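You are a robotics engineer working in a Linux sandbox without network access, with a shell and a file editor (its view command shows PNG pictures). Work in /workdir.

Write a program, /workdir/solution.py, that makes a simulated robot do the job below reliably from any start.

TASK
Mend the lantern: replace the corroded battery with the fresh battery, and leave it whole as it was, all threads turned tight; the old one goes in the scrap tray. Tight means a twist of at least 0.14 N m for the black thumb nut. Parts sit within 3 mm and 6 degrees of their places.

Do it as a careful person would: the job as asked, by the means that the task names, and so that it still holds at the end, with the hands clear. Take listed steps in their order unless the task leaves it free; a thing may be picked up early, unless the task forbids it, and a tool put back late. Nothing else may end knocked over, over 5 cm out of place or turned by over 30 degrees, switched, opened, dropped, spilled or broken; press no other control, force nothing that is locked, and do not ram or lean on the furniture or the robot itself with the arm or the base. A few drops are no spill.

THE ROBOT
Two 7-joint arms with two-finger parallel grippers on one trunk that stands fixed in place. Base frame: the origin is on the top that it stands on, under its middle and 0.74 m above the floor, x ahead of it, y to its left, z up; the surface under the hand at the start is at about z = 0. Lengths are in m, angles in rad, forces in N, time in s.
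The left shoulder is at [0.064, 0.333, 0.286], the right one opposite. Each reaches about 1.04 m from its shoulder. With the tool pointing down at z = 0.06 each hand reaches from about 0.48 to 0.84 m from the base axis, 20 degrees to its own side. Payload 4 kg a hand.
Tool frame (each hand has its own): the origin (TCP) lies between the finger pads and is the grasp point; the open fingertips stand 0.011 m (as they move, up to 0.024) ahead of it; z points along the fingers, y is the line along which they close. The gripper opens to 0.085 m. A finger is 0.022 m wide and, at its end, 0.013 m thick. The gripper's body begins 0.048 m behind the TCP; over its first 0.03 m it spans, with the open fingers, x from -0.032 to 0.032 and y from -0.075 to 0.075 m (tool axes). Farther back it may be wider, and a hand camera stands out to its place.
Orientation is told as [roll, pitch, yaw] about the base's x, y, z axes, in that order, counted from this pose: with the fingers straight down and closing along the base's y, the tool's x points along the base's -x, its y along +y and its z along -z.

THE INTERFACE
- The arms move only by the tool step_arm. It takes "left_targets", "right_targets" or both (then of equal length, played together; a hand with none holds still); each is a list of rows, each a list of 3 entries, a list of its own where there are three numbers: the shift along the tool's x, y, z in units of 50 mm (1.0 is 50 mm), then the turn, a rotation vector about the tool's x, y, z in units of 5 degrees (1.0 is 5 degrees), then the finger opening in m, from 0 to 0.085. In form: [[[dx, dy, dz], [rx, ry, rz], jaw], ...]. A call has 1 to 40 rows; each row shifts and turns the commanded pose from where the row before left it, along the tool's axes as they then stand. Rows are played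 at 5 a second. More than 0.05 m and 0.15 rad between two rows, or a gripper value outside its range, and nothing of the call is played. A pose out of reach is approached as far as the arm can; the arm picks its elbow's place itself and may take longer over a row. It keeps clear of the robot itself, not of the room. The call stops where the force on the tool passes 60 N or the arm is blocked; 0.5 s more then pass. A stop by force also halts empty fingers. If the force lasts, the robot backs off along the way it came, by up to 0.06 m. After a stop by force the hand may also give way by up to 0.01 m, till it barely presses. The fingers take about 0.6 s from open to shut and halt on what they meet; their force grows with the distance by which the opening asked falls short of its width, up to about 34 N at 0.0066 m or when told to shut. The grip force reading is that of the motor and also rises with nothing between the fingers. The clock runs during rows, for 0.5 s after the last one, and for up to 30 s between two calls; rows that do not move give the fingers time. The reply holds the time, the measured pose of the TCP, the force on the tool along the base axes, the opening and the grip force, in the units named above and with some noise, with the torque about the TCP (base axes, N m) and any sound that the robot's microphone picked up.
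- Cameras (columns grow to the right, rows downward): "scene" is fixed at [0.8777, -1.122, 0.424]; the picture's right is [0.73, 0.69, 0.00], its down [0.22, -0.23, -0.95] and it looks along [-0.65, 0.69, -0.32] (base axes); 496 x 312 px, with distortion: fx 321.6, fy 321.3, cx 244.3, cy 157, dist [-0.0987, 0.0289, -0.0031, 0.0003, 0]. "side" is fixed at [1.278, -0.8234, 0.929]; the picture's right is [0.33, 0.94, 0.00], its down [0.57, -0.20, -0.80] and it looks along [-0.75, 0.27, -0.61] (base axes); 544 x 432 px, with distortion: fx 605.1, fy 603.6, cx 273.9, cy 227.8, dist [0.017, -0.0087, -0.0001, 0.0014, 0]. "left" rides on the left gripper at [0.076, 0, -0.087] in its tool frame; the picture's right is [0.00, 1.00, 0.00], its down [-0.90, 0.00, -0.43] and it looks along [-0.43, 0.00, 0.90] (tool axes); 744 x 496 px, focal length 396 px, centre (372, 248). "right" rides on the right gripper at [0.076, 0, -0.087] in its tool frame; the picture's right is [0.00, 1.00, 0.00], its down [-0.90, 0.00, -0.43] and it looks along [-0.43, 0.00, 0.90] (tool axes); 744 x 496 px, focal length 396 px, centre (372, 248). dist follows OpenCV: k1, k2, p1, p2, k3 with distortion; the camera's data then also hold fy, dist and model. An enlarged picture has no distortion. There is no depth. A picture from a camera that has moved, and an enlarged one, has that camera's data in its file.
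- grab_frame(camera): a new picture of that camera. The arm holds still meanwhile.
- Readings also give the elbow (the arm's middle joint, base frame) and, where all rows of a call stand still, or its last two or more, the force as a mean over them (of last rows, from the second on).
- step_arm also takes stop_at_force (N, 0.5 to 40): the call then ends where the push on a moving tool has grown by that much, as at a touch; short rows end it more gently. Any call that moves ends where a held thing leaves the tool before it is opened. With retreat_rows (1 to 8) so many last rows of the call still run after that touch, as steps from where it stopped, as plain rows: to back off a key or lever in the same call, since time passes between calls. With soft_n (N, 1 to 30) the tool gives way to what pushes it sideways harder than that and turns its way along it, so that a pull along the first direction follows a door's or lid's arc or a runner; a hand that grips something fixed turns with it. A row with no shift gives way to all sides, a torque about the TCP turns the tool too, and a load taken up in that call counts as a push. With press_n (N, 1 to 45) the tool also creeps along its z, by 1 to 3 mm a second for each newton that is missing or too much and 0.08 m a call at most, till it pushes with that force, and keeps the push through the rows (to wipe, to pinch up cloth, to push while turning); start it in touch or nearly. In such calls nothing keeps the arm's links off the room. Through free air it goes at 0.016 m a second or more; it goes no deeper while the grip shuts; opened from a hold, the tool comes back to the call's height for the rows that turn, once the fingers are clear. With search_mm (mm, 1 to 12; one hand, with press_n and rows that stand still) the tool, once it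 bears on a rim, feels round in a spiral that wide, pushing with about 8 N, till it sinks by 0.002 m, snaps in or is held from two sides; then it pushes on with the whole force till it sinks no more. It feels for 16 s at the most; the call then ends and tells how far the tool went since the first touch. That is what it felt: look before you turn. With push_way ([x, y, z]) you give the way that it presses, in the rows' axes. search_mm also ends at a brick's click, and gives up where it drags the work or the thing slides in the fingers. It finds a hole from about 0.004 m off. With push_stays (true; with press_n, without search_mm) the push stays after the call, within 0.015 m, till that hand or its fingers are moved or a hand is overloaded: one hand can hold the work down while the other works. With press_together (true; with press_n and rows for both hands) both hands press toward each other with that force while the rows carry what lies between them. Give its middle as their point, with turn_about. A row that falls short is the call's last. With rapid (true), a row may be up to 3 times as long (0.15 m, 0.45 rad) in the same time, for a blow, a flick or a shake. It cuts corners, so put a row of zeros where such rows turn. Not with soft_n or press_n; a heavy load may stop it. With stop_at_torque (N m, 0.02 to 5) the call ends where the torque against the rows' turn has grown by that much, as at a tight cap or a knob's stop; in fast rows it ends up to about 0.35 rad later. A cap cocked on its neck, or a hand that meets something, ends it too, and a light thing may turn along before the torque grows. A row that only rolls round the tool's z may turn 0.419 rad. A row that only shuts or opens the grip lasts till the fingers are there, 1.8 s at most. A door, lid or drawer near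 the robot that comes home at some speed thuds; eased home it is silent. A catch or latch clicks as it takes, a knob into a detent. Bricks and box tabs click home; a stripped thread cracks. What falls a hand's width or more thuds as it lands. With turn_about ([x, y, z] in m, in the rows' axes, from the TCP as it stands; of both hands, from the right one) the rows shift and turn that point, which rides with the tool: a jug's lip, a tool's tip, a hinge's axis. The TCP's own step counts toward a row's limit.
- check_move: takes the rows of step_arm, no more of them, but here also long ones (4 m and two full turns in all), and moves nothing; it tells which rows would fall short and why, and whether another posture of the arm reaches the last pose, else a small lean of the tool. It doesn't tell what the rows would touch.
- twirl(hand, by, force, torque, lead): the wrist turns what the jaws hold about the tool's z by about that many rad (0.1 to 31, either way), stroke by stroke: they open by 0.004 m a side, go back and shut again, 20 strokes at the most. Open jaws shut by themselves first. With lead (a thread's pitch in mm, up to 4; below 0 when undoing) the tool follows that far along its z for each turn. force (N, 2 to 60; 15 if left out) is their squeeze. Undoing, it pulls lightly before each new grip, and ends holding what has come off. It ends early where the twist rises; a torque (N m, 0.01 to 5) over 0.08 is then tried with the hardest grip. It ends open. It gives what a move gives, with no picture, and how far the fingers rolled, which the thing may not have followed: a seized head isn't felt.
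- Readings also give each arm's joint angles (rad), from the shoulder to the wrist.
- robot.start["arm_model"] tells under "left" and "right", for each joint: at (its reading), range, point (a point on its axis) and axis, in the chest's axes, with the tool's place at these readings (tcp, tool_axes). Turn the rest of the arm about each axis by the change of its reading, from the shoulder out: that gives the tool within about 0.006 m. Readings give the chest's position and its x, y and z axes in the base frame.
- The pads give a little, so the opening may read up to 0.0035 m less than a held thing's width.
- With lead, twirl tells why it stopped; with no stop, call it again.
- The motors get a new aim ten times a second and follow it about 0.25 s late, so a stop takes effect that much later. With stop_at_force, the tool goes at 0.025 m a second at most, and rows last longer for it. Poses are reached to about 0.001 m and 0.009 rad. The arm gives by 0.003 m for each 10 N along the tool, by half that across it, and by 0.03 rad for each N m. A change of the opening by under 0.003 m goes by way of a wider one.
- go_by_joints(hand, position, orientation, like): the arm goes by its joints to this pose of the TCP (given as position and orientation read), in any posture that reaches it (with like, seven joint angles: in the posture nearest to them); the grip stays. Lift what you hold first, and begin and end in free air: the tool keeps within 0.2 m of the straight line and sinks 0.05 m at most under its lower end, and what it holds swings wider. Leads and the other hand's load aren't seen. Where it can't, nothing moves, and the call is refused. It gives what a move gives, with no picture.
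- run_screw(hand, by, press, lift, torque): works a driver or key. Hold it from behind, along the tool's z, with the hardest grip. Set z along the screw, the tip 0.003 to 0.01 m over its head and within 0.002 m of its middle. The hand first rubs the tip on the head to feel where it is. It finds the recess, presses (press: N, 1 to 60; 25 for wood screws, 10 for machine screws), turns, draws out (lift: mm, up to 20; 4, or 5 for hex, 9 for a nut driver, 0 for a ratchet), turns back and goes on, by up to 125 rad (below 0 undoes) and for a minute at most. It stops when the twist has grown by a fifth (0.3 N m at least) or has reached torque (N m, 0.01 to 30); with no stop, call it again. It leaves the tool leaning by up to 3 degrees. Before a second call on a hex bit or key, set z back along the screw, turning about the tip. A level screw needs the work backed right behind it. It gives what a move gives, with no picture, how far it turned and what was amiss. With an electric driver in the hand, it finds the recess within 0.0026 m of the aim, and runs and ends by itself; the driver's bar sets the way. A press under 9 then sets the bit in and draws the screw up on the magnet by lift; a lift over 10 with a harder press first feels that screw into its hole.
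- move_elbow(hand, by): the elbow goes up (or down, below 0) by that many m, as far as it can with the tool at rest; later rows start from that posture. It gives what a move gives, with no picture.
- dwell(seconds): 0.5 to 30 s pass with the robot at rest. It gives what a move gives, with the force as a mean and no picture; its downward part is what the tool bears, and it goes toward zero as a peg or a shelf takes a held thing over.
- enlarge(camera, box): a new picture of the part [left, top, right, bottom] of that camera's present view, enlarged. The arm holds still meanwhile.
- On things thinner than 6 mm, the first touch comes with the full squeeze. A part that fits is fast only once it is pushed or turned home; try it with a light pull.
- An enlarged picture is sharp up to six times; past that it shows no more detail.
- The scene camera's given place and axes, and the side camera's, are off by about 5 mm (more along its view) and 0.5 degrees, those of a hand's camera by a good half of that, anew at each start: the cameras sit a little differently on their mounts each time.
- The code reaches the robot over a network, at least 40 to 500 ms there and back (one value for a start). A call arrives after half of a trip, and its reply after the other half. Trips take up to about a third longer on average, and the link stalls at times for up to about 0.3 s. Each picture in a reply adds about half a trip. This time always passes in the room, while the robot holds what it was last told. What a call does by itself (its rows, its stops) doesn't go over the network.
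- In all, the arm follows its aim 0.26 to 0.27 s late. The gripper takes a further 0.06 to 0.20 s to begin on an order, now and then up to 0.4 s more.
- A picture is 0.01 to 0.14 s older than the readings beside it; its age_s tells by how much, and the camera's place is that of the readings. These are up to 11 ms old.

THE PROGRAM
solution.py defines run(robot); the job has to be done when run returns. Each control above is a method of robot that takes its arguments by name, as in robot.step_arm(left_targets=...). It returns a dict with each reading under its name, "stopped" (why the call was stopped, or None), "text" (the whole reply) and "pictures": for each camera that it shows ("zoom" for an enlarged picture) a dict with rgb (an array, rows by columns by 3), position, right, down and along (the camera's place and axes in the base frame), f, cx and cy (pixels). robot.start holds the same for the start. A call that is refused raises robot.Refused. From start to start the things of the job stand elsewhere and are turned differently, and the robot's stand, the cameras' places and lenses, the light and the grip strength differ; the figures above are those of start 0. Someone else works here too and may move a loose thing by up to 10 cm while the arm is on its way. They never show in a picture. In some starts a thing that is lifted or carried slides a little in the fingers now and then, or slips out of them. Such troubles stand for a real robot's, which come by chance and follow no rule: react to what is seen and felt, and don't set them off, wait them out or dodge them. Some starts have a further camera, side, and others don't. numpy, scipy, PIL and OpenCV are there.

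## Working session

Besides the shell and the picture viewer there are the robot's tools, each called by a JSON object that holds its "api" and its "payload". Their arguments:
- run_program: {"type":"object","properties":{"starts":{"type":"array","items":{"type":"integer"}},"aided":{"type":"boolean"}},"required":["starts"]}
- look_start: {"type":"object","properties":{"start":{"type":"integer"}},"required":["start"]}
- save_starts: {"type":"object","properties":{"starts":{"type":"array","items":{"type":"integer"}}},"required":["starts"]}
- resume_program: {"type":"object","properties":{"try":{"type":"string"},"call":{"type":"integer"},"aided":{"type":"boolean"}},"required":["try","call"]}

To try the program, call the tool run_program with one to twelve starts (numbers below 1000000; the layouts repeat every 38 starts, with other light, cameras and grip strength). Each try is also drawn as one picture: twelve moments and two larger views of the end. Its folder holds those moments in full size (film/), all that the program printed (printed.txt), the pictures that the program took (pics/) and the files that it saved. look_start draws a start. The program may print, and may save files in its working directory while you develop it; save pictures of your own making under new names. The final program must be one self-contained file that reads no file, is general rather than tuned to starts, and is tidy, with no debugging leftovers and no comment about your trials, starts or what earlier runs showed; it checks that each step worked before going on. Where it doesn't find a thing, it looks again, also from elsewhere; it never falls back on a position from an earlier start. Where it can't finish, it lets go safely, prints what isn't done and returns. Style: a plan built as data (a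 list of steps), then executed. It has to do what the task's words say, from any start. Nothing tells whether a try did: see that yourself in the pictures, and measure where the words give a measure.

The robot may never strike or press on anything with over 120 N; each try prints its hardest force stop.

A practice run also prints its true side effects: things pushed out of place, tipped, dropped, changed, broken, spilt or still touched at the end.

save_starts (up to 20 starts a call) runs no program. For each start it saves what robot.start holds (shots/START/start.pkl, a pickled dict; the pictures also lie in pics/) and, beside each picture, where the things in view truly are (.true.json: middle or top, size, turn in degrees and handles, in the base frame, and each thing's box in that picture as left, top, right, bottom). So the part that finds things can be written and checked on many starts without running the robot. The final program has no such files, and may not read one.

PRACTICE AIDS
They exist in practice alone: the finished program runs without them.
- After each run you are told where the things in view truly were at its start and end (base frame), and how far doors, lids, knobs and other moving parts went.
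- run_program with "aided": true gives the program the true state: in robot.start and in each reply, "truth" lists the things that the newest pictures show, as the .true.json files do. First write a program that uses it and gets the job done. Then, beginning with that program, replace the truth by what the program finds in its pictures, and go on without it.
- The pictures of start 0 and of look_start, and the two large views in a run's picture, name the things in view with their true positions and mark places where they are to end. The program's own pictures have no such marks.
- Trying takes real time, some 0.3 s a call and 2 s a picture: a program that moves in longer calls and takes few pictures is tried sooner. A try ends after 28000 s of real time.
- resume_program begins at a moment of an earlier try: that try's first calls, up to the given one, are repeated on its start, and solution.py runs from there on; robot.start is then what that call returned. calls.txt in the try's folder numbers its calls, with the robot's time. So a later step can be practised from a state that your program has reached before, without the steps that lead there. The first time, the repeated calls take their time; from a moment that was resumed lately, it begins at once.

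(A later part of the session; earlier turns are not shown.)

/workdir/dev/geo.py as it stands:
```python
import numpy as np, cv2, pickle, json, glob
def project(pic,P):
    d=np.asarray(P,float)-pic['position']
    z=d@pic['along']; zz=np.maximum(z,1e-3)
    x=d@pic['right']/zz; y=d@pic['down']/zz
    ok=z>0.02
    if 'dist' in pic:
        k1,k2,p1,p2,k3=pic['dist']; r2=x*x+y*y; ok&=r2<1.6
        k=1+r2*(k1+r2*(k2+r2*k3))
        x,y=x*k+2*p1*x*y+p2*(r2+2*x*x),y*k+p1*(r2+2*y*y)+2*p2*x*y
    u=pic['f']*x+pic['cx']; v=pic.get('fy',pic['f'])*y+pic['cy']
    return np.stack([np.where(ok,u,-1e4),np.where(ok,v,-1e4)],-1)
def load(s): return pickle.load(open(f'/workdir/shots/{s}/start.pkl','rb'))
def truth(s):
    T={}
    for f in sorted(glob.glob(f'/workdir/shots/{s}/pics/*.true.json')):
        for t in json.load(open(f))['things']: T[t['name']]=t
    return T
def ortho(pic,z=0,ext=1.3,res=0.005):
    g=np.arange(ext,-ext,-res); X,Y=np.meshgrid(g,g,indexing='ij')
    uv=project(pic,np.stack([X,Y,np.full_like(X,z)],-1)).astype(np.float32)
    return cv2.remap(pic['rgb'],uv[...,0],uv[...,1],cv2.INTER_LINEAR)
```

View /workdir/start0/pics/000_side.png

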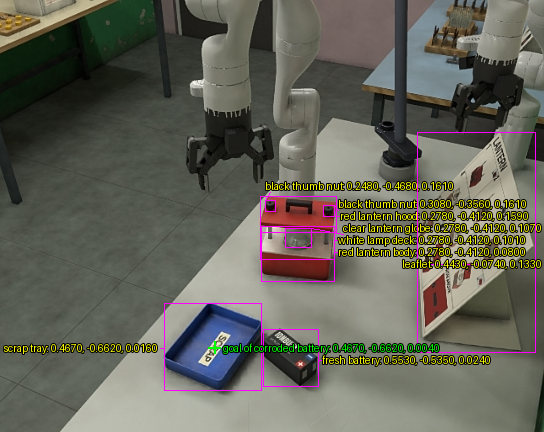

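View /workdir/start0/pics/000_scene.png

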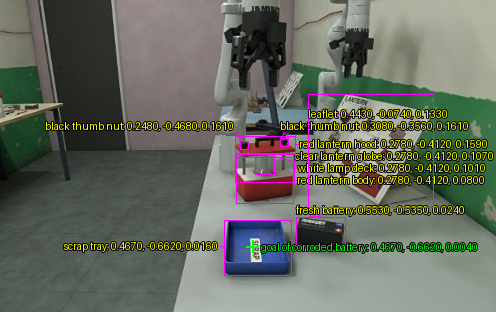

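```bash
cd /workdir/dev && cat > l1.py <<'E'
import geo,numpy as np
for s in range(38):
    T=geo.truth(s); st=geo.load(s)
    o=f'{s:2d} '
    for n in('red lantern body','fresh battery','scrap tray','leaflet'):
        if n in T:
            t=T[n]; c=np.array(t['centre'][:2])
            o+='%s(%.2f %.2f %4d|L%.2f R%.2f) '%(n[:1] if n!='red lantern body' else 'B',*c,t['yaw'],np.hypot(*(c-(0.06,0.33))),np.hypot(*(c-(0.06,-0.33))))
        else: o+=n[:1]+'(?) '
    print(o,'side' if 'side' in st['pictures'] else '')
st=geo.load(0); print(st.keys()); print(st['arm_model']['right'])
E
python l1.py; cat ../runs/013_start0/calls.txt | head -20; cat ../shots/0/pics/000_side.true.json | head -60
```

```text
 0 B(0.28 -0.41 -118|L0.77 R0.23) f(0.55 -0.54   24|L1.00 R0.53) s(0.47 -0.66  -46|L1.07 R0.53) l(0.44 -0.07  -29|L0.56 R0.46)  side
 1 B(0.24 -0.44  -59|L0.79 R0.21) f(0.42 -0.39   75|L0.80 R0.36) s(0.55 -0.61  -37|L1.06 R0.56) l(0.46 -0.05  -56|L0.55 R0.49)  side
 2 B(0.36 -0.30  -84|L0.69 R0.30) f(0.20 -0.41  -47|L0.75 R0.16) s(0.50 -0.58  -72|L1.01 R0.51) l(0.51 -0.10  -51|L0.62 R0.51)  side
 3 B(0.38 0.36 -137|L0.32 R0.76) f(0.09 0.08 -149|L0.26 R0.41) s(0.26 0.47 -119|L0.24 R0.82) l(0.51 0.18 -152|L0.48 R0.68)  side
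 4 B(0.26 -0.37  -76|L0.73 R0.21) f(0.56 -0.46  -49|L0.93 R0.52) s(0.42 -0.54  -69|L0.94 R0.42) l(0.53 -0.12  -40|L0.65 R0.51)  side
 5 B(0.26 -0.42 -115|L0.78 R0.22) f(0.48 -0.41   67|L0.85 R0.43) s(0.38 -0.59  -77|L0.98 R0.42) l(0.33 -0.13  -58|L0.53 R0.33)  side
 6 B(0.20 -0.24  -92|L0.59 R0.17) f(0.50 -0.39  -87|L0.85 R0.45) s(0.42 -0.57  -68|L0.97 R0.44) l(0.37 -0.01  -51|L0.47 R0.44)  side
 7 B(0.26 -0.27  -96|L0.63 R0.21) f(0.20 -0.47   32|L0.81 R0.20) s(0.41 -0.57  -16|L0.97 R0.43) l(0.52 -0.15  -41|L0.66 R0.49)  side
 8 B(0.28 -0.36  -81|L0.73 R0.23) f(0.17 -0.16 -171|L0.50 R0.20) s(0.36 -0.59  -63|L0.97 R0.40) l(0.49 -0.12  -36|L0.62 R0.48)  side
 9 B(0.24 -0.36 -126|L0.71 R0.18) f(0.46 -0.42   71|L0.85 R0.41) s(0.32 -0.55  -27|L0.92 R0.34) l(0.49 -0.18  -42|L0.67 R0.46)  side
10 B(0.21 -0.29  -45|L0.63 R0.16) f(0.50 -0.48 -118|L0.92 R0.46) s(0.45 -0.68  -70|L1.09 R0.53) l(0.53 -0.12  -32|L0.65 R0.52)  side
11 B(0.17 -0.02 -179|L0.37 R0.33) f(0.11 0.17   86|L0.17 R0.50) s(0.23 0.35   76|L0.18 R0.70) l(?)  side
12 B(0.23 -0.18  -82|L0.54 R0.22) f(0.44 -0.37  149|L0.79 R0.38) s(0.35 -0.51  -56|L0.89 R0.34) l(0.45 -0.04  -61|L0.54 R0.48)  side
13 B(0.24 -0.38  -78|L0.73 R0.19) f(0.54 -0.50   -4|L0.96 R0.51) s(0.40 -0.62  -54|L1.01 R0.44) l(0.36 -0.14  -52|L0.56 R0.35)  side
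14 B(0.22 -0.21   77|L0.57 R0.20) f(0.16 -0.04 -171|L0.39 R0.30) s(?) l(?)  side
15 B(0.27 -0.34  -21|L0.70 R0.21) f(0.48 -0.49  -89|L0.92 R0.45) s(0.42 -0.68  -45|L1.08 R0.50) l(0.38 -0.09  -43|L0.53 R0.40)  side
16 B(0.18 -0.21  -35|L0.56 R0.16) f(0.12 -0.46  -40|L0.79 R0.14) s(0.37 -0.60  -67|L0.98 R0.41) l(0.43 -0.12  -25|L0.58 R0.43)  side
17 B(0.26 -0.27   -1|L0.63 R0.21) f(0.14 -0.43 -157|L0.77 R0.13) s(0.43 -0.50 -125|L0.91 R0.41) l(0.58 -0.23  -32|L0.76 R0.54)  side
18 B(0.24 -0.24   32|L0.60 R0.21) f(0.49 -0.50   95|L0.93 R0.46) s(0.40 -0.68  -52|L1.06 R0.48) l(0.51 -0.14  -52|L0.65 R0.49)  side
19 B(0.20 0.10   87|L0.27 R0.45) f(0.18 0.25  -89|L0.15 R0.59) s(0.20 0.49  105|L0.21 R0.83) l(?)  side
20 B(0.16 -0.19 -166|L0.53 R0.17) f(0.21 -0.40   74|L0.74 R0.16) s(?) l(0.44 -0.37  -69|L0.80 R0.38)  side
21 B(0.24 -0.22   -8|L0.58 R0.21) f(0.41 -0.38   31|L0.79 R0.35) s(0.30 -0.50  -55|L0.87 R0.29) l(0.32 0.03  -49|L0.40 R0.44)  side
22 B(0.21 -0.23  -13|L0.58 R0.17) f(0.49 -0.40 -107|L0.84 R0.43) s(0.42 -0.62  -64|L1.01 R0.46) l(0.38 -0.00  -44|L0.46 R0.46)  side
23 B(0.17 -0.09  130|L0.43 R0.27) f(0.01 -0.18  118|L0.51 R0.16) s(?) l(?)  side
24 B(0.18 -0.00   38|L0.35 R0.35) f(0.12 0.17  -90|L0.17 R0.51) s(0.25 0.32   88|L0.19 R0.68) l(?)  side
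25 B(0.13 -0.18  -67|L0.52 R0.16) f(-0.07 -0.19  138|L0.53 R0.19) s(0.20 -0.41  -43|L0.76 R0.16) l(0.34 -0.05  -32|L0.48 R0.40)  side
26 B(0.17 0.07   64|L0.28 R0.41) f(0.11 0.53  -77|L0.21 R0.87) s(0.19 0.30  -88|L0.14 R0.65) l(?)  side
27 B(0.18 -0.25  -57|L0.59 R0.14) f(0.24 -0.42   87|L0.77 R0.21) s(0.40 -0.55  -61|L0.94 R0.40) l(0.40 -0.11  -27|L0.56 R0.40)  side
28 B(0.25 -0.24  -40|L0.60 R0.21) f(0.42 -0.34   53|L0.76 R0.36) s(0.34 -0.56  -35|L0.93 R0.36) l(0.43 -0.07  -40|L0.55 R0.45)  side
29 B(0.27 -0.40  -32|L0.76 R0.22) f(0.19 -0.20 -142|L0.55 R0.18) s(0.47 -0.56  -26|L0.98 R0.47) l(0.46 -0.19  -50|L0.66 R0.42)  side
30 B(0.17 -0.25  -44|L0.59 R0.13) f(0.37 -0.32 -138|L0.73 R0.31) s(0.25 -0.48  -84|L0.83 R0.24) l(0.41 -0.07  -44|L0.53 R0.43)  side
31 B(0.17 -0.24  -61|L0.58 R0.14) f(0.35 -0.33 -128|L0.72 R0.29) s(0.32 -0.55  -59|L0.92 R0.34) l(0.30 0.07  -38|L0.36 R0.47)  side
32 B(0.15 -0.13  127|L0.47 R0.22) f(0.03 0.10   -4|L0.23 R0.43) s(?) l(?)  side
33 B(0.20 -0.31  113|L0.66 R0.14) f(-0.02 -0.21  161|L0.54 R0.15) s(?) l(?)  side
34 B(0.07 0.16   60|L0.17 R0.49) f(-0.01 0.59  -94|L0.27 R0.92) s(0.14 0.55   83|L0.24 R0.89) l(?)  side
35 B(0.22 -0.25  -71|L0.60 R0.18) f(0.43 -0.45  -44|L0.87 R0.39) s(0.34 -0.57  -28|L0.94 R0.37) l(0.41 -0.01  -32|L0.49 R0.47)  side
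36 B(0.23 -0.17  -60|L0.52 R0.24) f(0.23 -0.44  -13|L0.79 R0.21) s(0.47 -0.52  -65|L0.95 R0.46) l(0.46 -0.05  -52|L0.55 R0.48)  side
37 B(0.25 -0.37  -21|L0.73 R0.19) f(0.45 -0.47   -9|L0.89 R0.41) s(0.45 -0.68  -44|L1.08 R0.52) l(0.46 -0.22  -40|L0.68 R0.41)  side
dict_keys(['stopped', 'text', 'time', 'left_position', 'left_orientation', 'left_contact_force', 'left_wrist_torque', 'left_grip_width', 'left_finger_force', 'left_joint angles', 'left_elbow', 'right_position', 'right_orientation', 'right_contact_force', 'right_wrist_torque', 'right_grip_width', 'right_finger_force', 'right_joint angles', 'right_elbow', 'chest position', 'chest axes', 'pictures', 'arm_model'])
{'at': [-0.30561, 0.33109, 0.5037, 1.32366, -0.15778, 1.52594, -2.34852], 'range': [[-3.05433, 3.05433], [-2.19911, 2.19911], [-3.05433, 3.05433], [0.03491, 2.53073], [-3.05433, 3.05433], [-2.04204, 2.04204], [-3.05433, 3.05433]], 'point': [[0.06, -0.33, -0.1283], [0.0584, -0.3351, 0.0], [0.1217, -0.3618, 0.199], [0.1914, -0.3779, 0.3969], [0.3419, -0.5218, 0.3866], [0.4163, -0.5971, 0.3819], [0.4164, -0.597, 0.2145]], 'axis': [[0.0, 0.0, 1.0], [0.3009, 0.9537, 0.0], [-0.31, 0.0978, -0.9457], [0.6988, 0.6979, -0.1569], [-0.7009, 0.7119, 0.0446], [0.7126, 0.7016, 0.0001], [-0.0003, 0.0001, 1.0]], 'slides': [False, False, False, False, False, False, False], 'tcp': [0.4165, -0.597, 0.0724], 'tool_axes': [[-1.0, 0.0001, -0.0003], [0.0001, 1.0, -0.0001], [0.0003, -0.0001, -1.0]]}
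1 3.0 s go_by_joints
2 4.9 s step_arm
3 6.0 s step_arm
4 7.0 s step_arm
5 8.2 s step_arm
6 14.0 s step_arm
7 19.8 s step_arm
8 25.5 s step_arm
9 31.3 s step_arm
10 37.3 s step_arm
11 42.8 s step_arm
12 48.6 s step_arm
13 54.2 s step_arm
14 60.0 s step_arm
15 65.5 s step_arm
16 71.2 s step_arm
17 76.8 s step_arm
18 82.5 s step_arm
19 83.9 s step_arm
20 84.9 s step_arm
{"time_s": 0.0, "things": [{"name": "red lantern body", "centre": [0.278, -0.412, 0.08], "size": [0.156, 0.1, 0.159], "yaw": -118.0, "tilt": 0, "foot_top_z": [0.0, 0.159], "box": [261, 226, 334, 281]}, {"name": "fresh battery", "centre": [0.553, -0.535, 0.024], "size": [0.105, 0.047, 0.047], "yaw": 24.0, "tilt": 0, "foot_top_z": [0.0, 0.047], "box": [263, 329, 318, 386]}, {"name": "white lamp deck", "centre": [0.278, -0.412, 0.101], "size": [0.156, 0.1, 0.066], "yaw": -118.0, "tilt": 0, "foot_top_z": [0.068, 0.134], "box": [260, 226, 334, 259]}, {"name": "clear lantern globe", "centre": [0.278, -0.412, 0.107], "size": [0.058, 0.058, 0.07], "yaw": -118.0, "tilt": 0, "foot_top_z": [0.072, 0.142], "box": [285, 228, 311, 247]}, {"name": "red lantern hood", "centre": [0.278, -0.412, 0.159], "size": [0.156, 0.1, 0.044], "yaw": -118.0, "tilt": 0, "foot_top_z": [0.137, 0.181], "box": [260, 196, 336, 232]}, {"name": "black thumb nut", "centre": [0.308, -0.356, 0.161], "size": [0.022, 0.022, 0.018], "yaw": -118.0, "tilt": 0, "foot_top_z": [0.152, 0.17], "box": [323, 205, 334, 216]}, {"name": "black thumb nut", "centre": [0.248, -0.468, 0.161], "size": [0.022, 0.022, 0.018], "yaw": -118.0, "tilt": 0, "foot_top_z": [0.152, 0.17], "box": [265, 200, 275, 211]}, {"name": "scrap", "top": [0.467, -0.662, 0.004], "size": [0.164, 0.124], "yaw": -46.0}, {"name": "leaflet", "centre": [0.443, -0.074, 0.133], "size": [0.42, 0.193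, 0.265], "yaw": -29.0, "tilt": 0, "foot_top_z": [0.0, 0.265], "box": [417, 132, 535, 352]}, {"name": "scrap tray", "centre": [0.467, -0.662, 0.016], "size": [0.17, 0.13, 0.032], "yaw": -46.0, "tilt": 0, "foot_top_z": [0.0, 0.032], "box": [164, 303, 261, 390]}]}
```

```bash
cd /workdir/dev && python v4.py 1 > /tmp/v4.txt; tail -5 /tmp/v4.txt
```

```text
33 6 [52, 39, 52, 41] (-0.0262 -0.1932 0.0000) 89.4 0.53 [0.0029 0.0003] 2.8
34 7 [89, 68, 47, 38] (-0.1289 0.2967 0.0000) 90.4 0.79 [0.0012 0.0007] 2.8
35 7 [47, 26, 21, 24] (0.2992 -0.1825 0.0000) 135.2 0.48 [0.0008 0.0005] 2.8
36 8 [71, 34, 45, 41] (0.2948 -0.1960 0.0000) 135.2 0.53 [0.0005 0.0006] 2.7
37 7 [49, 47, 46, 53] (0.2729 -0.1590 -0.0000) 135.1 0.37 [0.0047 0.0006] 2.7
```

View /workdir/pics/t.png

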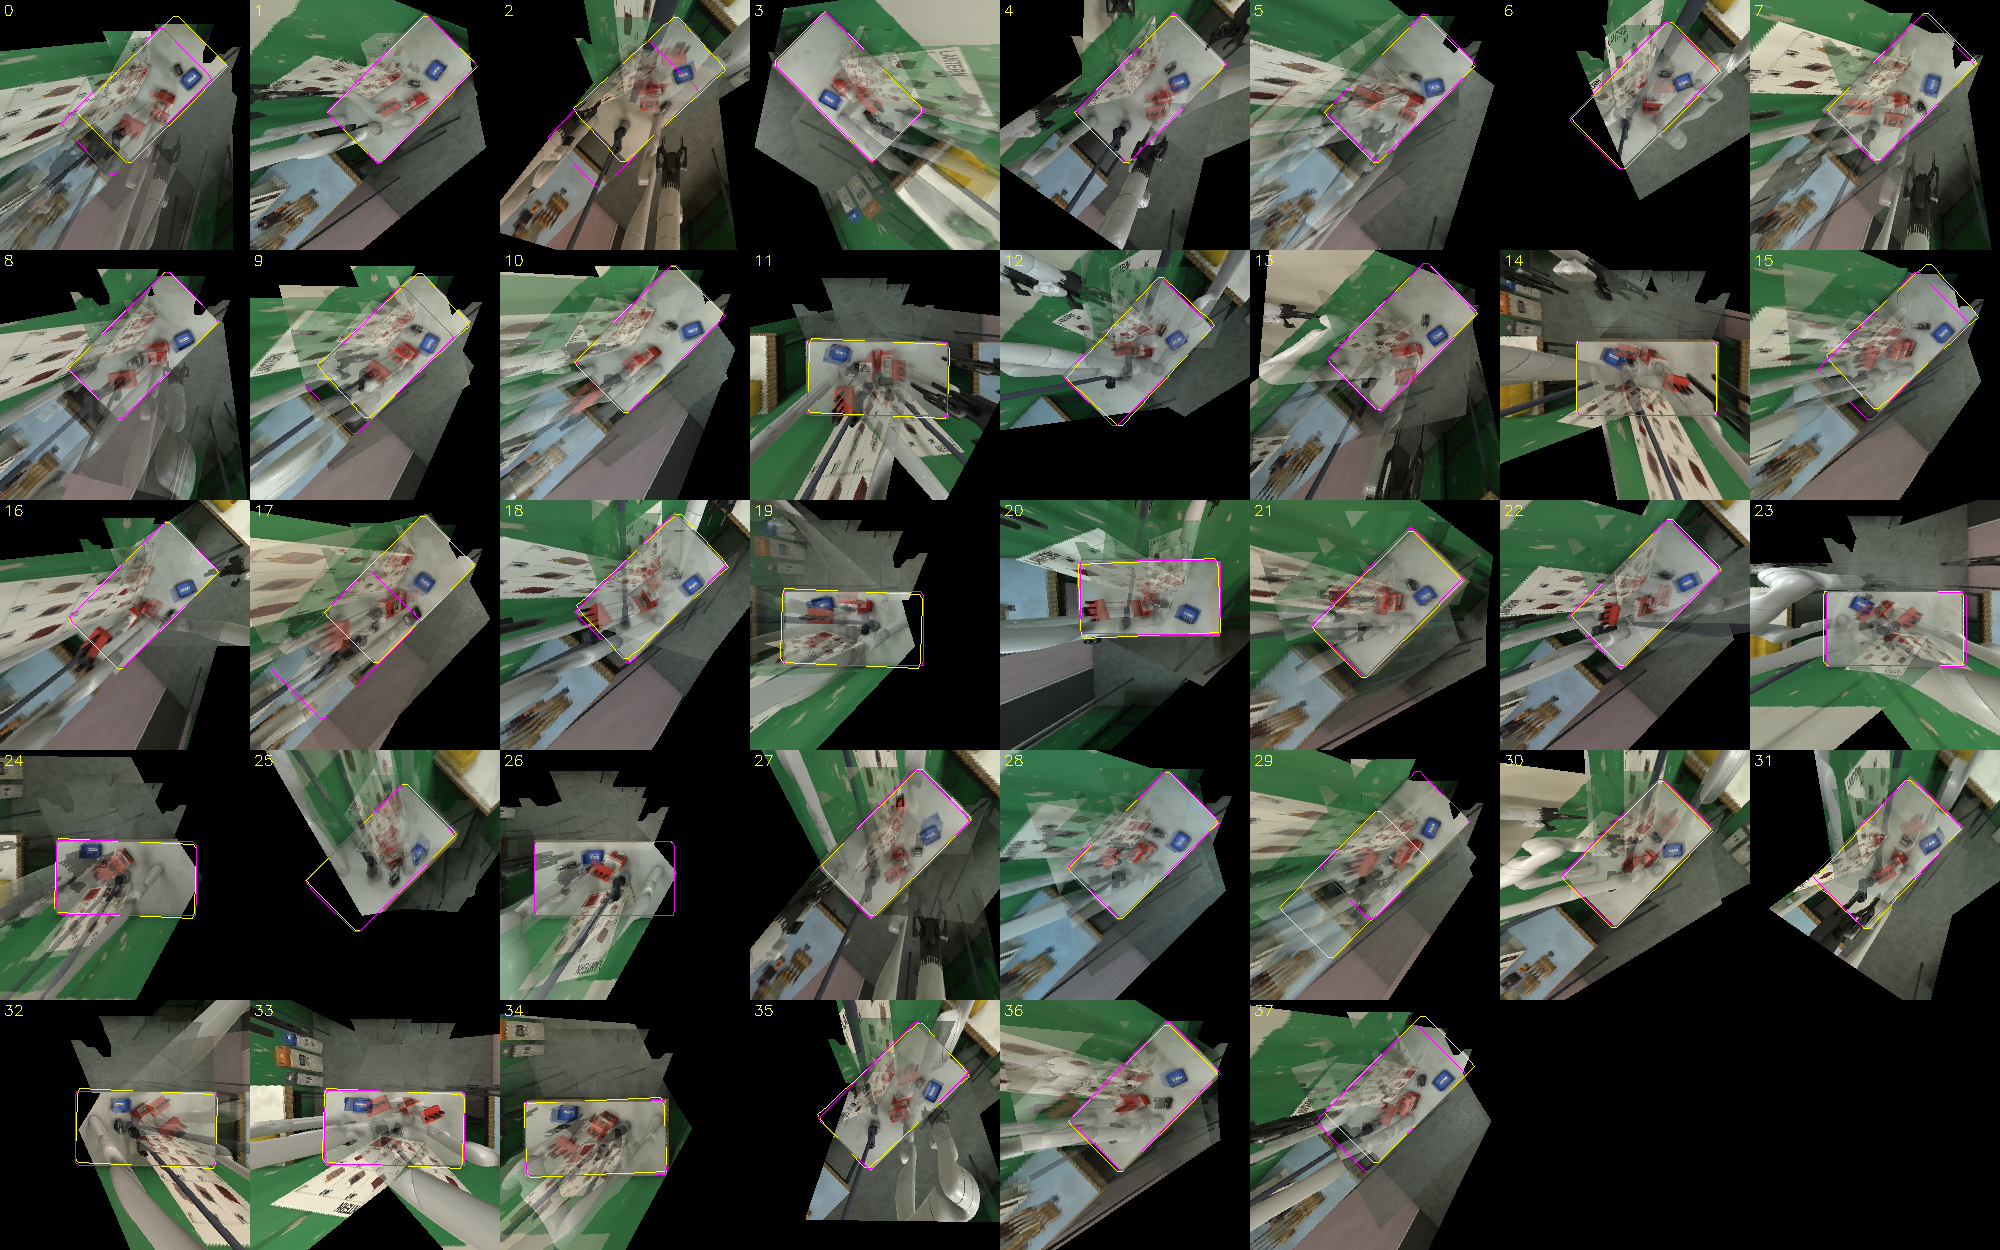

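```bash
cd /workdir/dev && for f in x6 x9 x10 x11; do echo "#### $f"; cat $f.py; done; grep -v '^   TRUE' ../runs/020_start0/printed.txt | cut -c1-230 | tail -50
```

```text
#### x6
def proj(pic,P):
    d=np.asarray(P)-pic['position']; z=d@pic['along']
    return pic['cx']+pic['f']*(d@pic['right'])/z, pic['cy']+pic['f']*(d@pic['down'])/z
def run(robot):
    x=X(robot); h='right'; T0=time.time()
    sc=robot.start['pictures']['scene']
    P=np.array([0.5,-0.72,0.2])
    v=P-sc['position']; az=np.arctan2(v[1],v[0])
    for i,(y,j) in enumerate([(az+np.pi/2,0.047),(az,0.016),(az-np.pi/2,0.085)]):
        x.jgo(h,P,y); x.grip(h,j); u,w=proj(sc,P+[0,0,0.1]); x.snap('scene','hand%d'%i,[int(u-100),max(0,int(w-85)),int(u+100),max(0,int(w-85))+170])
    for r in (0.27,0.36,0.55):
        az=-0.6; P=np.array([0.06+r*np.cos(az),-0.33+r*np.sin(az),0.26])
        for step,kw in ((0.41,{}),(0.25,{}),(0.14,{})):
            x.jgo(h,P,az+np.pi-2)
            n=int(round(4/step)); rows=[[[0,0,0],[0,0,-np.degrees(4/n)/5],0.03]]*n
            x.play(h,rows,'r %.2f step %.2f'%(r,step),**kw)
            rows=[[[0,0,0],[0,0,np.degrees(4/n)/5],0.03]]*n
            x.play(h,rows,'back',**kw)
    print('end',time.time()-T0)
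#### x9
def run(robot):
    x=X(robot); h='right'; x.jaw[h]=0.085
    L=np.array([0.2762,-0.4125,0]); a=np.radians(-117); ex=np.array([np.cos(a),np.sin(a),0]); ey=np.array([-np.sin(a),np.cos(a),0]); ez=np.array([0,0,1.])
    x.move(h,z=0.25)
    def box(p,hw):
        P,R=x.pose(h); c=P+R@np.array([0.076,0,-0.087]); d=R.T@(p-c); al=d@[-0.431,0,0.9025]; u=372+396*d[1]/al; v=248+396*(d@[-0.9025,0,-0.431])/al
        return [int(u-hw),int(v-hw*2/3),int(u+hw),int(v+hw*2/3)]
    for i,(y,off) in enumerate([(a,-0.05*ex),(a+np.pi/2,0.04*ex-0.02*ey),(a+np.pi/2,0.0*ex-0.075*ey),(a+np.pi,0.03*ex+0.035*ey),(a+np.pi,-0.05*ex+0.03*ey)]):
        x.jgo(h,L+off+0.2*ez,y); x.snap(h,'e%d'%i); x.snap(h,'ez%d'%i,box(L+0.02*ez,126)); x.snap(h,'ec%d'%i,box(L+0.03*ez+0.053*ex,63))
    x.truth('body')
#### x10
def fetch(x,h,P,s,tag,off):
    a=np.radians(-117); ex=np.array([np.cos(a),np.sin(a),0]); N=np.array([0.279,-0.414,0])+s*0.064*ex
    az=np.arctan2(N[1]+0.33,N[0]-0.06); y0=az+np.pi+1.5
    x.jgo(h,[P[0],P[1],0.24],2.4); x.move(h,z=0.06,jaw=0.036); x.fine(h,[P[0],P[1],0.06],down(2.4),n=1); x.move(h,z=0.026,step=0.01); x.grip(h,0.018); x.move(h,z=0.25)
    x.jgo(h,[N[0],N[1],0.24],y0); x.move(h,z=0.193); x.snap(h,tag+'over'); x.truth('nut','body')
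    b=x.thing('body')[0]; a=np.radians(b['yaw']); N=np.array(b['centre'])+s*0.064*np.array([np.cos(a),np.sin(a),0])
    n=min(x.thing('nut'),key=lambda t:np.linalg.norm(np.array(t['centre'])[:2]-N[:2])); p=x.pose(h)[0]+(N-n['centre'])*[1,1,0]+[off,0,0]
    x.fine(h,p,down(y0),n=3); x.snap(h,tag+'over2')
    x.move(h,z=0.175,step=0.001,stop_at_force=3); x.snap(h,tag+'on'); x.truth('nut')
def run(robot):
    x=X(robot); h='right'; x.jaw[h]=0.036; G=0.018
    x.move(h,z=0.25)
    fetch(x,h,(0.38,-0.559),-1,'a',0)
    for i in range(3):
        r=x.play(h,roll(-1,0,G),'press turn',press_n=4)
        r=x.play(h,up(0.003,G)+still(G,3),'pull')
        x.play(h,up(-0.003,G))
    x.snap(h,'eng'); x.truth('nut')
    for i in range(2):
        r=x.upd(x.r.twirl(hand=h,by=[18,31][i],force=15,torque=0.22,lead=0.8)); x.sync(h); x.show(h,r); x.snap(h,'tw%d'%i); x.truth('nut','body')
    x.jaw[h]=0.034; x.move(h,z=0.25)
    fetch(x,h,(0.29,-0.64),1,'b',0.002)
    r=x.play(h,still(G,2),'search',press_n=5,search_mm=4); x.snap(h,'srch'); x.truth('nut','body')
    for i in range(18):
        r=x.play(h,still(G)+up(-0.0004,G)+roll(-3,0,G),'stroke %d'%i,stop_at_torque=0.12)
        if r['stopped']: break
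        if i in(0,1):
            x.play(h,up(0.002,G)+still(G,3),'pull'); x.play(h,up(-0.002,G))
        x.play(h,still(0.032)+roll(3,0,0.032))
    x.snap(h,'run'); x.truth('nut')
    x.grip(h,0)
    for i in range(14):
        r=x.play(h,roll(-0.06,0,0)+still(0,3),'tight')
        if abs(r[h+'_wrist_torque'][2])>0.45: break
    x.grip(h,0.034); x.move(h,z=0.25); x.snap(h,'end'); x.truth('nut','body')
#### x11
def st(x,h,r,tag):
    x.snap(h,tag); b=x.thing('body')[0]; open('res.txt','a').write('%s yaw %.3f z %.4f F %s Tz %.2f | body %s %s nuts %s | %s\n'%(tag,r[h+'_orientation'][2],r[h+'_position'][2],r[h+'_contact_force'],r[h+'_wrist_torque'][2],b['centre'][:2],b['yaw'],[(t['yaw']-b['yaw']) for t in x.thing('nut')],str(r['stopped'])[:150]))
def run(robot):
    x=X(robot); h='right'; x.jaw[h]=0.032
    x.move(h,z=0.181)
    r=x.upd(x.r.twirl(hand=h,by=6,force=15,torque=0.22,lead=0.8)); x.sync(h); x.show(h,r); st(x,h,r,'twirl')
    x.jaw[h]=0.032; x.move(h,z=0.181); x.grip(h,0)
    for t in (0.1,0.15,0.2,0.25,0.3):
        r=x.play(h,roll(0.02,0,0)*6,'loose',stop_at_torque=t); st(x,h,r,'loose%.2f'%t)
        x.grip(h,0.032); x.grip(h,0)
    r=x.play(h,roll(0.5,0,0)); st(x,h,r,'back')
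    for t in (0.06,0.1,0.15,0.2,0.25,0.3):
        x.grip(h,0.032); x.grip(h,0)
        r=x.play(h,roll(-0.03,0,0)*(30 if t<0.11 else 10),'t',stop_at_torque=t); st(x,h,r,'tight%.2f'%t)
    for t in (0.2,0.25,0.3,0.35):
        x.grip(h,0.032); x.move(h,z=0.182); x.grip(h,0); x.play(h,still(0,3),press_n=12)
        r=x.play(h,roll(-0.03,0,0)*8,'t',stop_at_torque=t,press_n=12); st(x,h,r,'press%.2f'%t)
    x.grip(h,0.032); x.move(h,z=0.25)
t616 p 0.2481 -0.4743 0.1807 o -0.005 -0.003 2.674 F 0.6 -0.6 -0.1 T -0.10 0.06 0.20 w 0.0213 33.7 q -1.9 0.2 -1.3 2.3 0.2 0.8 -0.1 e [-0.5  0.9  0. ] loose stopped in row 3 (right hand): the torque grew by the amount asked; the c
t617 p 0.2481 -0.4743 0.1806 o -0.005 -0.003 2.672 F 0.2 0.0 -0.2 T -0.03 0.01 0.00 w 0.0321 0.0 q -1.9 0.2 -1.3 2.3 0.2 0.8 -0.1 e [ 0.   0.  -0.1] grip
t618 p 0.2481 -0.4743 0.1806 o -0.005 -0.003 2.672 F -0.4 0.1 0.0 T 0.01 0.04 0.00 w 0.0213 34.3 q -1.9 0.2 -1.3 2.3 0.2 0.8 -0.1 e [ 0.   0.  -0.1] grip
t622 p 0.2478 -0.4752 0.1806 o -0.005 -0.004 2.787 F 1.0 -0.8 0.4 T 0.00 0.02 -0.05 w 0.0213 33.8 q -1.9 0.2 -1.4 2.3 0.3 0.8 -0.0 e [-0.3 -0.9 -0.1] loose
t624 p 0.2486 -0.4745 0.1810 o -0.005 -0.004 2.787 F 0.1 -0.5 -0.4 T 0.01 -0.02 0.01 w 0.0325 0.1 q -1.9 0.2 -1.4 2.3 0.3 0.8 -0.0 e [ 0.5 -0.2  0.3] grip
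t626 p 0.2481 -0.4750 0.1810 o -0.007 -0.003 2.787 F -1.2 -2.3 0.9 T 0.01 -0.01 0.05 w 0.0212 33.9 q -1.9 0.2 -1.4 2.3 0.3 0.8 -0.0 e [ 0.  -0.7  0.3] grip
t628 p 0.2484 -0.4747 0.1809 o -0.005 -0.002 2.904 F 1.1 2.1 3.5 T 0.12 -0.02 -0.17 w 0.0212 33.8 q -1.9 0.2 -1.4 2.3 0.3 0.9 0.1 e [ 0.3 -0.4  0.2] loose
t630 p 0.2484 -0.4747 0.1809 o -0.005 -0.002 2.907 F 0.4 0.5 -0.5 T 0.01 0.03 -0.04 w 0.0325 0.1 q -1.9 0.2 -1.4 2.3 0.3 0.9 0.1 e [ 0.3 -0.4  0.2] grip
t632 p 0.2484 -0.4747 0.1810 o -0.005 -0.002 2.907 F 0.4 -0.5 -1.0 T -0.01 0.03 -0.02 w 0.0213 33.1 q -1.9 0.2 -1.4 2.3 0.3 0.9 0.1 e [ 0.3 -0.4  0.3] grip
t633 p 0.2479 -0.4743 0.1810 o -0.005 0.002 -2.871 F -1.1 0.7 4.2 T -0.02 -0.03 -0.04 w 0.0213 34.1 q -1.9 0.3 -1.5 2.3 0.4 0.9 0.4 e [-0.2  0.   0.3] 
t635 p 0.2481 -0.4740 0.1799 o -0.007 0.002 -2.873 F 0.0 -0.3 -0.2 T -0.02 0.01 0.01 w 0.0325 0.1 q -1.9 0.3 -1.5 2.3 0.4 0.9 0.4 e [ 0.   0.3 -0.8] grip
t636 p 0.2481 -0.4741 0.1800 o -0.005 0.002 -2.873 F 0.2 -0.4 0.2 T 0.03 0.01 0.00 w 0.0211 33.7 q -1.9 0.3 -1.5 2.3 0.4 0.9 0.4 e [ 0.   0.2 -0.7] grip
t639 p 0.2480 -0.4744 0.1800 o -0.005 0.002 -3.035 F -0.7 1.7 1.6 T -0.05 -0.02 0.01 w 0.0211 33.7 q -1.9 0.3 -1.5 2.3 0.4 0.9 0.3 e [-0.1 -0.1 -0.7] t stopped in row 7 (right hand): the torque grew by the amount asked; the comman
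t641 p 0.2485 -0.4748 0.1798 o -0.005 0.002 -3.035 F 0.0 -0.9 0.9 T 0.04 0.00 -0.01 w 0.0322 0.0 q -1.9 0.3 -1.5 2.3 0.4 0.9 0.3 e [ 0.5 -0.4 -0.2] grip
t643 p 0.2484 -0.4747 0.1798 o -0.007 0.002 -3.035 F 0.0 0.1 0.6 T 0.01 0.01 0.02 w 0.021 33.4 q -1.9 0.3 -1.5 2.3 0.4 0.9 0.3 e [ 0.4 -0.3 -0.2] grip
t646 p 0.2488 -0.4751 0.1798 o -0.005 0.000 3.070 F -0.4 0.8 0.3 T -0.01 0.02 -0.02 w 0.021 34.2 q -1.9 0.3 -1.4 2.3 0.3 0.9 0.2 e [ 0.8 -0.7 -0.2] t stopped in row 7 (right hand): the torque grew by the amount asked; the commande
t648 p 0.2488 -0.4751 0.1797 o -0.005 0.000 3.072 F -0.1 -0.3 0.2 T -0.02 0.01 -0.05 w 0.0325 0.0 q -1.9 0.3 -1.4 2.3 0.3 0.9 0.2 e [ 0.   0.  -0.1] grip
t650 p 0.2488 -0.4751 0.1797 o -0.005 0.000 3.072 F -0.5 -0.4 0.9 T 0.02 0.01 0.00 w 0.0212 33.7 q -1.9 0.3 -1.4 2.3 0.3 0.9 0.2 e [ 0.   0.  -0.1] grip
t652 p 0.2487 -0.4753 0.1798 o -0.005 0.000 2.923 F -0.1 -0.6 0.6 T -0.07 0.07 -0.04 w 0.0212 33.4 q -1.9 0.2 -1.4 2.3 0.3 0.8 0.1 e [-0.1 -0.2  0. ] t stopped in row 6 (right hand): the torque grew by the amount asked; the comman
t654 p 0.2487 -0.4753 0.1798 o -0.005 0.000 2.925 F 0.8 -0.3 -0.2 T 0.01 0.03 0.00 w 0.0328 0.0 q -1.9 0.2 -1.4 2.3 0.3 0.8 0.1 e [0. 0. 0.] grip
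t656 p 0.2487 -0.4753 0.1798 o -0.005 0.000 2.925 F 0.2 -0.2 0.3 T 0.00 0.03 -0.03 w 0.0215 34.0 q -1.9 0.2 -1.4 2.3 0.3 0.8 0.1 e [0. 0. 0.] grip
t658 p 0.2488 -0.4755 0.1798 o -0.004 -0.002 2.815 F 0.5 0.9 0.0 T 0.04 -0.03 -0.03 w 0.0215 34.4 q -1.9 0.2 -1.3 2.3 0.3 0.8 0.0 e [ 0.1 -0.2  0. ] t stopped in row 5 (right hand): the torque grew by the amount asked; the command
t660 p 0.2488 -0.4755 0.1798 o -0.004 -0.002 2.815 F 0.1 -0.4 -0.1 T 0.00 0.00 0.01 w 0.0325 0.0 q -1.9 0.2 -1.3 2.3 0.3 0.8 0.0 e [0. 0. 0.] grip
t661 p 0.2488 -0.4756 0.1798 o -0.004 -0.002 2.815 F -0.5 -0.3 0.6 T 0.00 -0.02 -0.01 w 0.0213 34.1 q -1.9 0.2 -1.3 2.3 0.3 0.8 0.0 e [ 0.  -0.1  0. ] grip
t663 p 0.2486 -0.4756 0.1798 o -0.004 -0.002 2.728 F -0.2 -0.1 0.3 T -0.04 0.02 -0.11 w 0.0213 33.5 q -1.9 0.2 -1.3 2.3 0.2 0.8 -0.0 e [-0.2 -0.1  0. ] t stopped in row 4 (right hand): the torque grew by the amount asked; the comm
t665 p 0.2486 -0.4756 0.1797 o -0.004 -0.002 2.730 F -0.9 -0.4 0.4 T 0.01 -0.01 0.02 w 0.0324 0.0 q -1.9 0.2 -1.3 2.3 0.2 0.8 -0.0 e [ 0.   0.  -0.1] grip
t666 p 0.2486 -0.4756 0.1797 o -0.004 -0.002 2.730 F 0.0 -0.3 0.3 T 0.02 -0.02 0.01 w 0.0211 33.4 q -1.9 0.2 -1.3 2.3 0.2 0.8 -0.0 e [ 0.   0.  -0.1] grip
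t671 p 0.2483 -0.4756 0.1797 o 0.000 -0.002 2.437 F -0.1 -0.4 -0.3 T -0.01 0.00 0.20 w 0.0211 33.7 q -1.8 0.1 -1.2 2.3 0.2 0.8 -0.2 e [-0.3  0.  -0.1] t
t672 p 0.2483 -0.4756 0.1797 o 0.000 -0.002 2.433 F 0.3 -0.2 0.0 T -0.02 0.00 0.05 w 0.0321 0.0 q -1.8 0.1 -1.2 2.3 0.2 0.8 -0.2 e [-0.3  0.  -0.1] grip
t673 p 0.2480 -0.4754 0.1811 o 0.000 -0.002 2.433 F -0.2 -0.6 -0.5 T 0.00 -0.01 0.02 w 0.0321 0.1 q -1.8 0.1 -1.2 2.3 0.2 0.8 -0.2 e [-0.6  0.2 -0.9] 
t675 p 0.2480 -0.4755 0.1811 o 0.000 -0.002 2.433 F 0.0 0.1 -0.6 T -0.03 -0.03 -0.01 w 0.021 33.5 q -1.8 0.1 -1.2 2.3 0.2 0.8 -0.2 e [-0.6  0.1 -0.9] grip
t676 p 0.2481 -0.4756 0.1811 o 0.000 -0.003 2.433 F -4.0 1.5 14.2 T 0.09 -0.04 0.01 w 0.021 34.3 q -1.8 0.1 -1.2 2.3 0.2 0.8 -0.2 e [-0.5  0.  -0.9] 
t677 p 0.2484 -0.4757 0.1810 o 0.004 -0.005 2.419 F 1.0 1.1 -0.4 T -0.01 0.02 -0.12 w 0.021 34.2 q -1.8 0.1 -1.2 2.3 0.2 0.8 -0.3 e [ 0.3 -0.1 -0.1] t stopped in row 2 (right hand): the torque grew by the amount asked; the command
t679 p 0.2484 -0.4757 0.1810 o 0.004 -0.005 2.421 F 0.6 -0.2 -0.4 T -0.01 0.01 0.00 w 0.0328 0.1 q -1.8 0.1 -1.2 2.3 0.2 0.8 -0.3 e [0. 0. 0.] grip
t680 p 0.2486 -0.4757 0.1820 o 0.004 -0.004 2.421 F 0.5 1.0 0.0 T 0.00 -0.03 -0.01 w 0.0328 0.1 q -1.8 0.1 -1.2 2.3 0.2 0.8 -0.2 e [0.2 0.  0. ] 
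t681 p 0.2485 -0.4757 0.1820 o 0.004 -0.005 2.421 F 0.0 0.2 1.9 T 0.01 0.01 0.05 w 0.0214 33.7 q -1.8 0.1 -1.2 2.3 0.2 0.8 -0.3 e [0.1 0.  0. ] grip
t683 p 0.2486 -0.4758 0.1820 o 0.004 -0.005 2.421 F -1.5 1.2 10.7 T 0.14 0.03 0.03 w 0.0214 34.2 q -1.8 0.1 -1.2 2.3 0.2 0.8 -0.3 e [ 0.2 -0.1  0. ] 
t684 p 0.2488 -0.4759 0.1819 o 0.005 -0.005 2.400 F -0.1 1.1 0.5 T 0.00 -0.03 -0.13 w 0.0214 33.4 q -1.8 0.1 -1.2 2.3 0.2 0.8 -0.3 e [ 0.2 -0.1 -0.1] t stopped in row 3 (right hand): the torque grew by the amount asked; the comman
t686 p 0.2488 -0.4759 0.1819 o 0.005 -0.005 2.404 F -0.2 -0.3 0.0 T 0.02 0.02 0.02 w 0.0323 0.0 q -1.8 0.1 -1.2 2.3 0.2 0.8 -0.3 e [0. 0. 0.] grip
t686 p 0.2488 -0.4759 0.1819 o 0.005 -0.005 2.404 F 0.6 0.1 0.3 T -0.01 0.03 0.00 w 0.0323 0.1 q -1.8 0.1 -1.2 2.3 0.2 0.8 -0.3 e [ 0.   0.  -0.1] 
t688 p 0.2488 -0.4759 0.1819 o 0.007 -0.005 2.403 F 0.2 0.5 -0.4 T 0.01 -0.04 -0.02 w 0.021 33.7 q -1.8 0.1 -1.2 2.3 0.2 0.8 -0.3 e [ 0.   0.  -0.1] grip
t689 p 0.2489 -0.4760 0.1819 o 0.007 -0.007 2.403 F -4.0 2.6 11.2 T 0.08 -0.02 -0.02 w 0.021 33.5 q -1.8 0.1 -1.2 2.3 0.2 0.8 -0.3 e [ 0.1 -0.1 -0.1] 
t690 p 0.2490 -0.4763 0.1819 o 0.009 -0.009 2.386 F 0.3 -0.2 0.3 T 0.03 0.00 -0.12 w 0.0218 33.7 q -1.7 0.1 -1.2 2.3 0.2 0.8 -0.3 e [ 0.1 -0.3  0. ] t stopped in row 3 (right hand): the torque grew by the amount asked; the command
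t692 p 0.2490 -0.4763 0.1818 o 0.009 -0.009 2.388 F 0.0 -0.3 -0.8 T 0.04 -0.02 -0.04 w 0.0327 0.1 q -1.7 0.1 -1.2 2.3 0.2 0.8 -0.3 e [ 0.   0.  -0.1] grip
t693 p 0.2490 -0.4763 0.1818 o 0.009 -0.009 2.388 F 0.0 0.4 0.0 T 0.01 -0.02 0.04 w 0.0327 0.0 q -1.7 0.1 -1.2 2.3 0.2 0.8 -0.3 e [ 0.   0.  -0.2] 
t695 p 0.2490 -0.4763 0.1819 o 0.009 -0.009 2.388 F 0.3 -0.8 -0.2 T -0.03 0.05 0.00 w 0.0216 33.9 q -1.7 0.1 -1.2 2.3 0.2 0.8 -0.3 e [ 0.   0.  -0.1] grip
t696 p 0.2491 -0.4764 0.1818 o 0.009 -0.010 2.388 F -3.9 1.6 10.5 T 0.10 -0.01 0.04 w 0.0216 33.3 q -1.7 0.1 -1.2 2.3 0.2 0.8 -0.3 e [ 0.1 -0.1 -0.2] 
t698 p 0.2492 -0.4766 0.1817 o 0.014 -0.009 2.328 F -0.7 -0.2 -0.3 T 0.04 -0.02 -0.02 w 0.0216 33.7 q -1.7 0.1 -1.1 2.3 0.2 0.8 -0.4 e [ 0.1 -0.2 -0.1] t stopped in row 3 (right hand): the torque grew by the amount asked; the comm
t699 p 0.2492 -0.4766 0.1817 o 0.012 -0.009 2.328 F -0.6 -0.4 -0.3 T 0.02 0.05 0.01 w 0.0326 0.1 q -1.7 0.1 -1.1 2.3 0.2 0.8 -0.4 e [0. 0. 0.] grip
t700 p 0.2506 -0.4758 0.2518 o 0.014 -0.007 2.330 F 0.1 -0.4 -0.2 T 0.01 -0.02 -0.01 w 0.0326 0.0 q -1.8 -0.1 -1.0 2.1 -0.1 1.1 0.0 e [1.4 0.8 1.8] 
```

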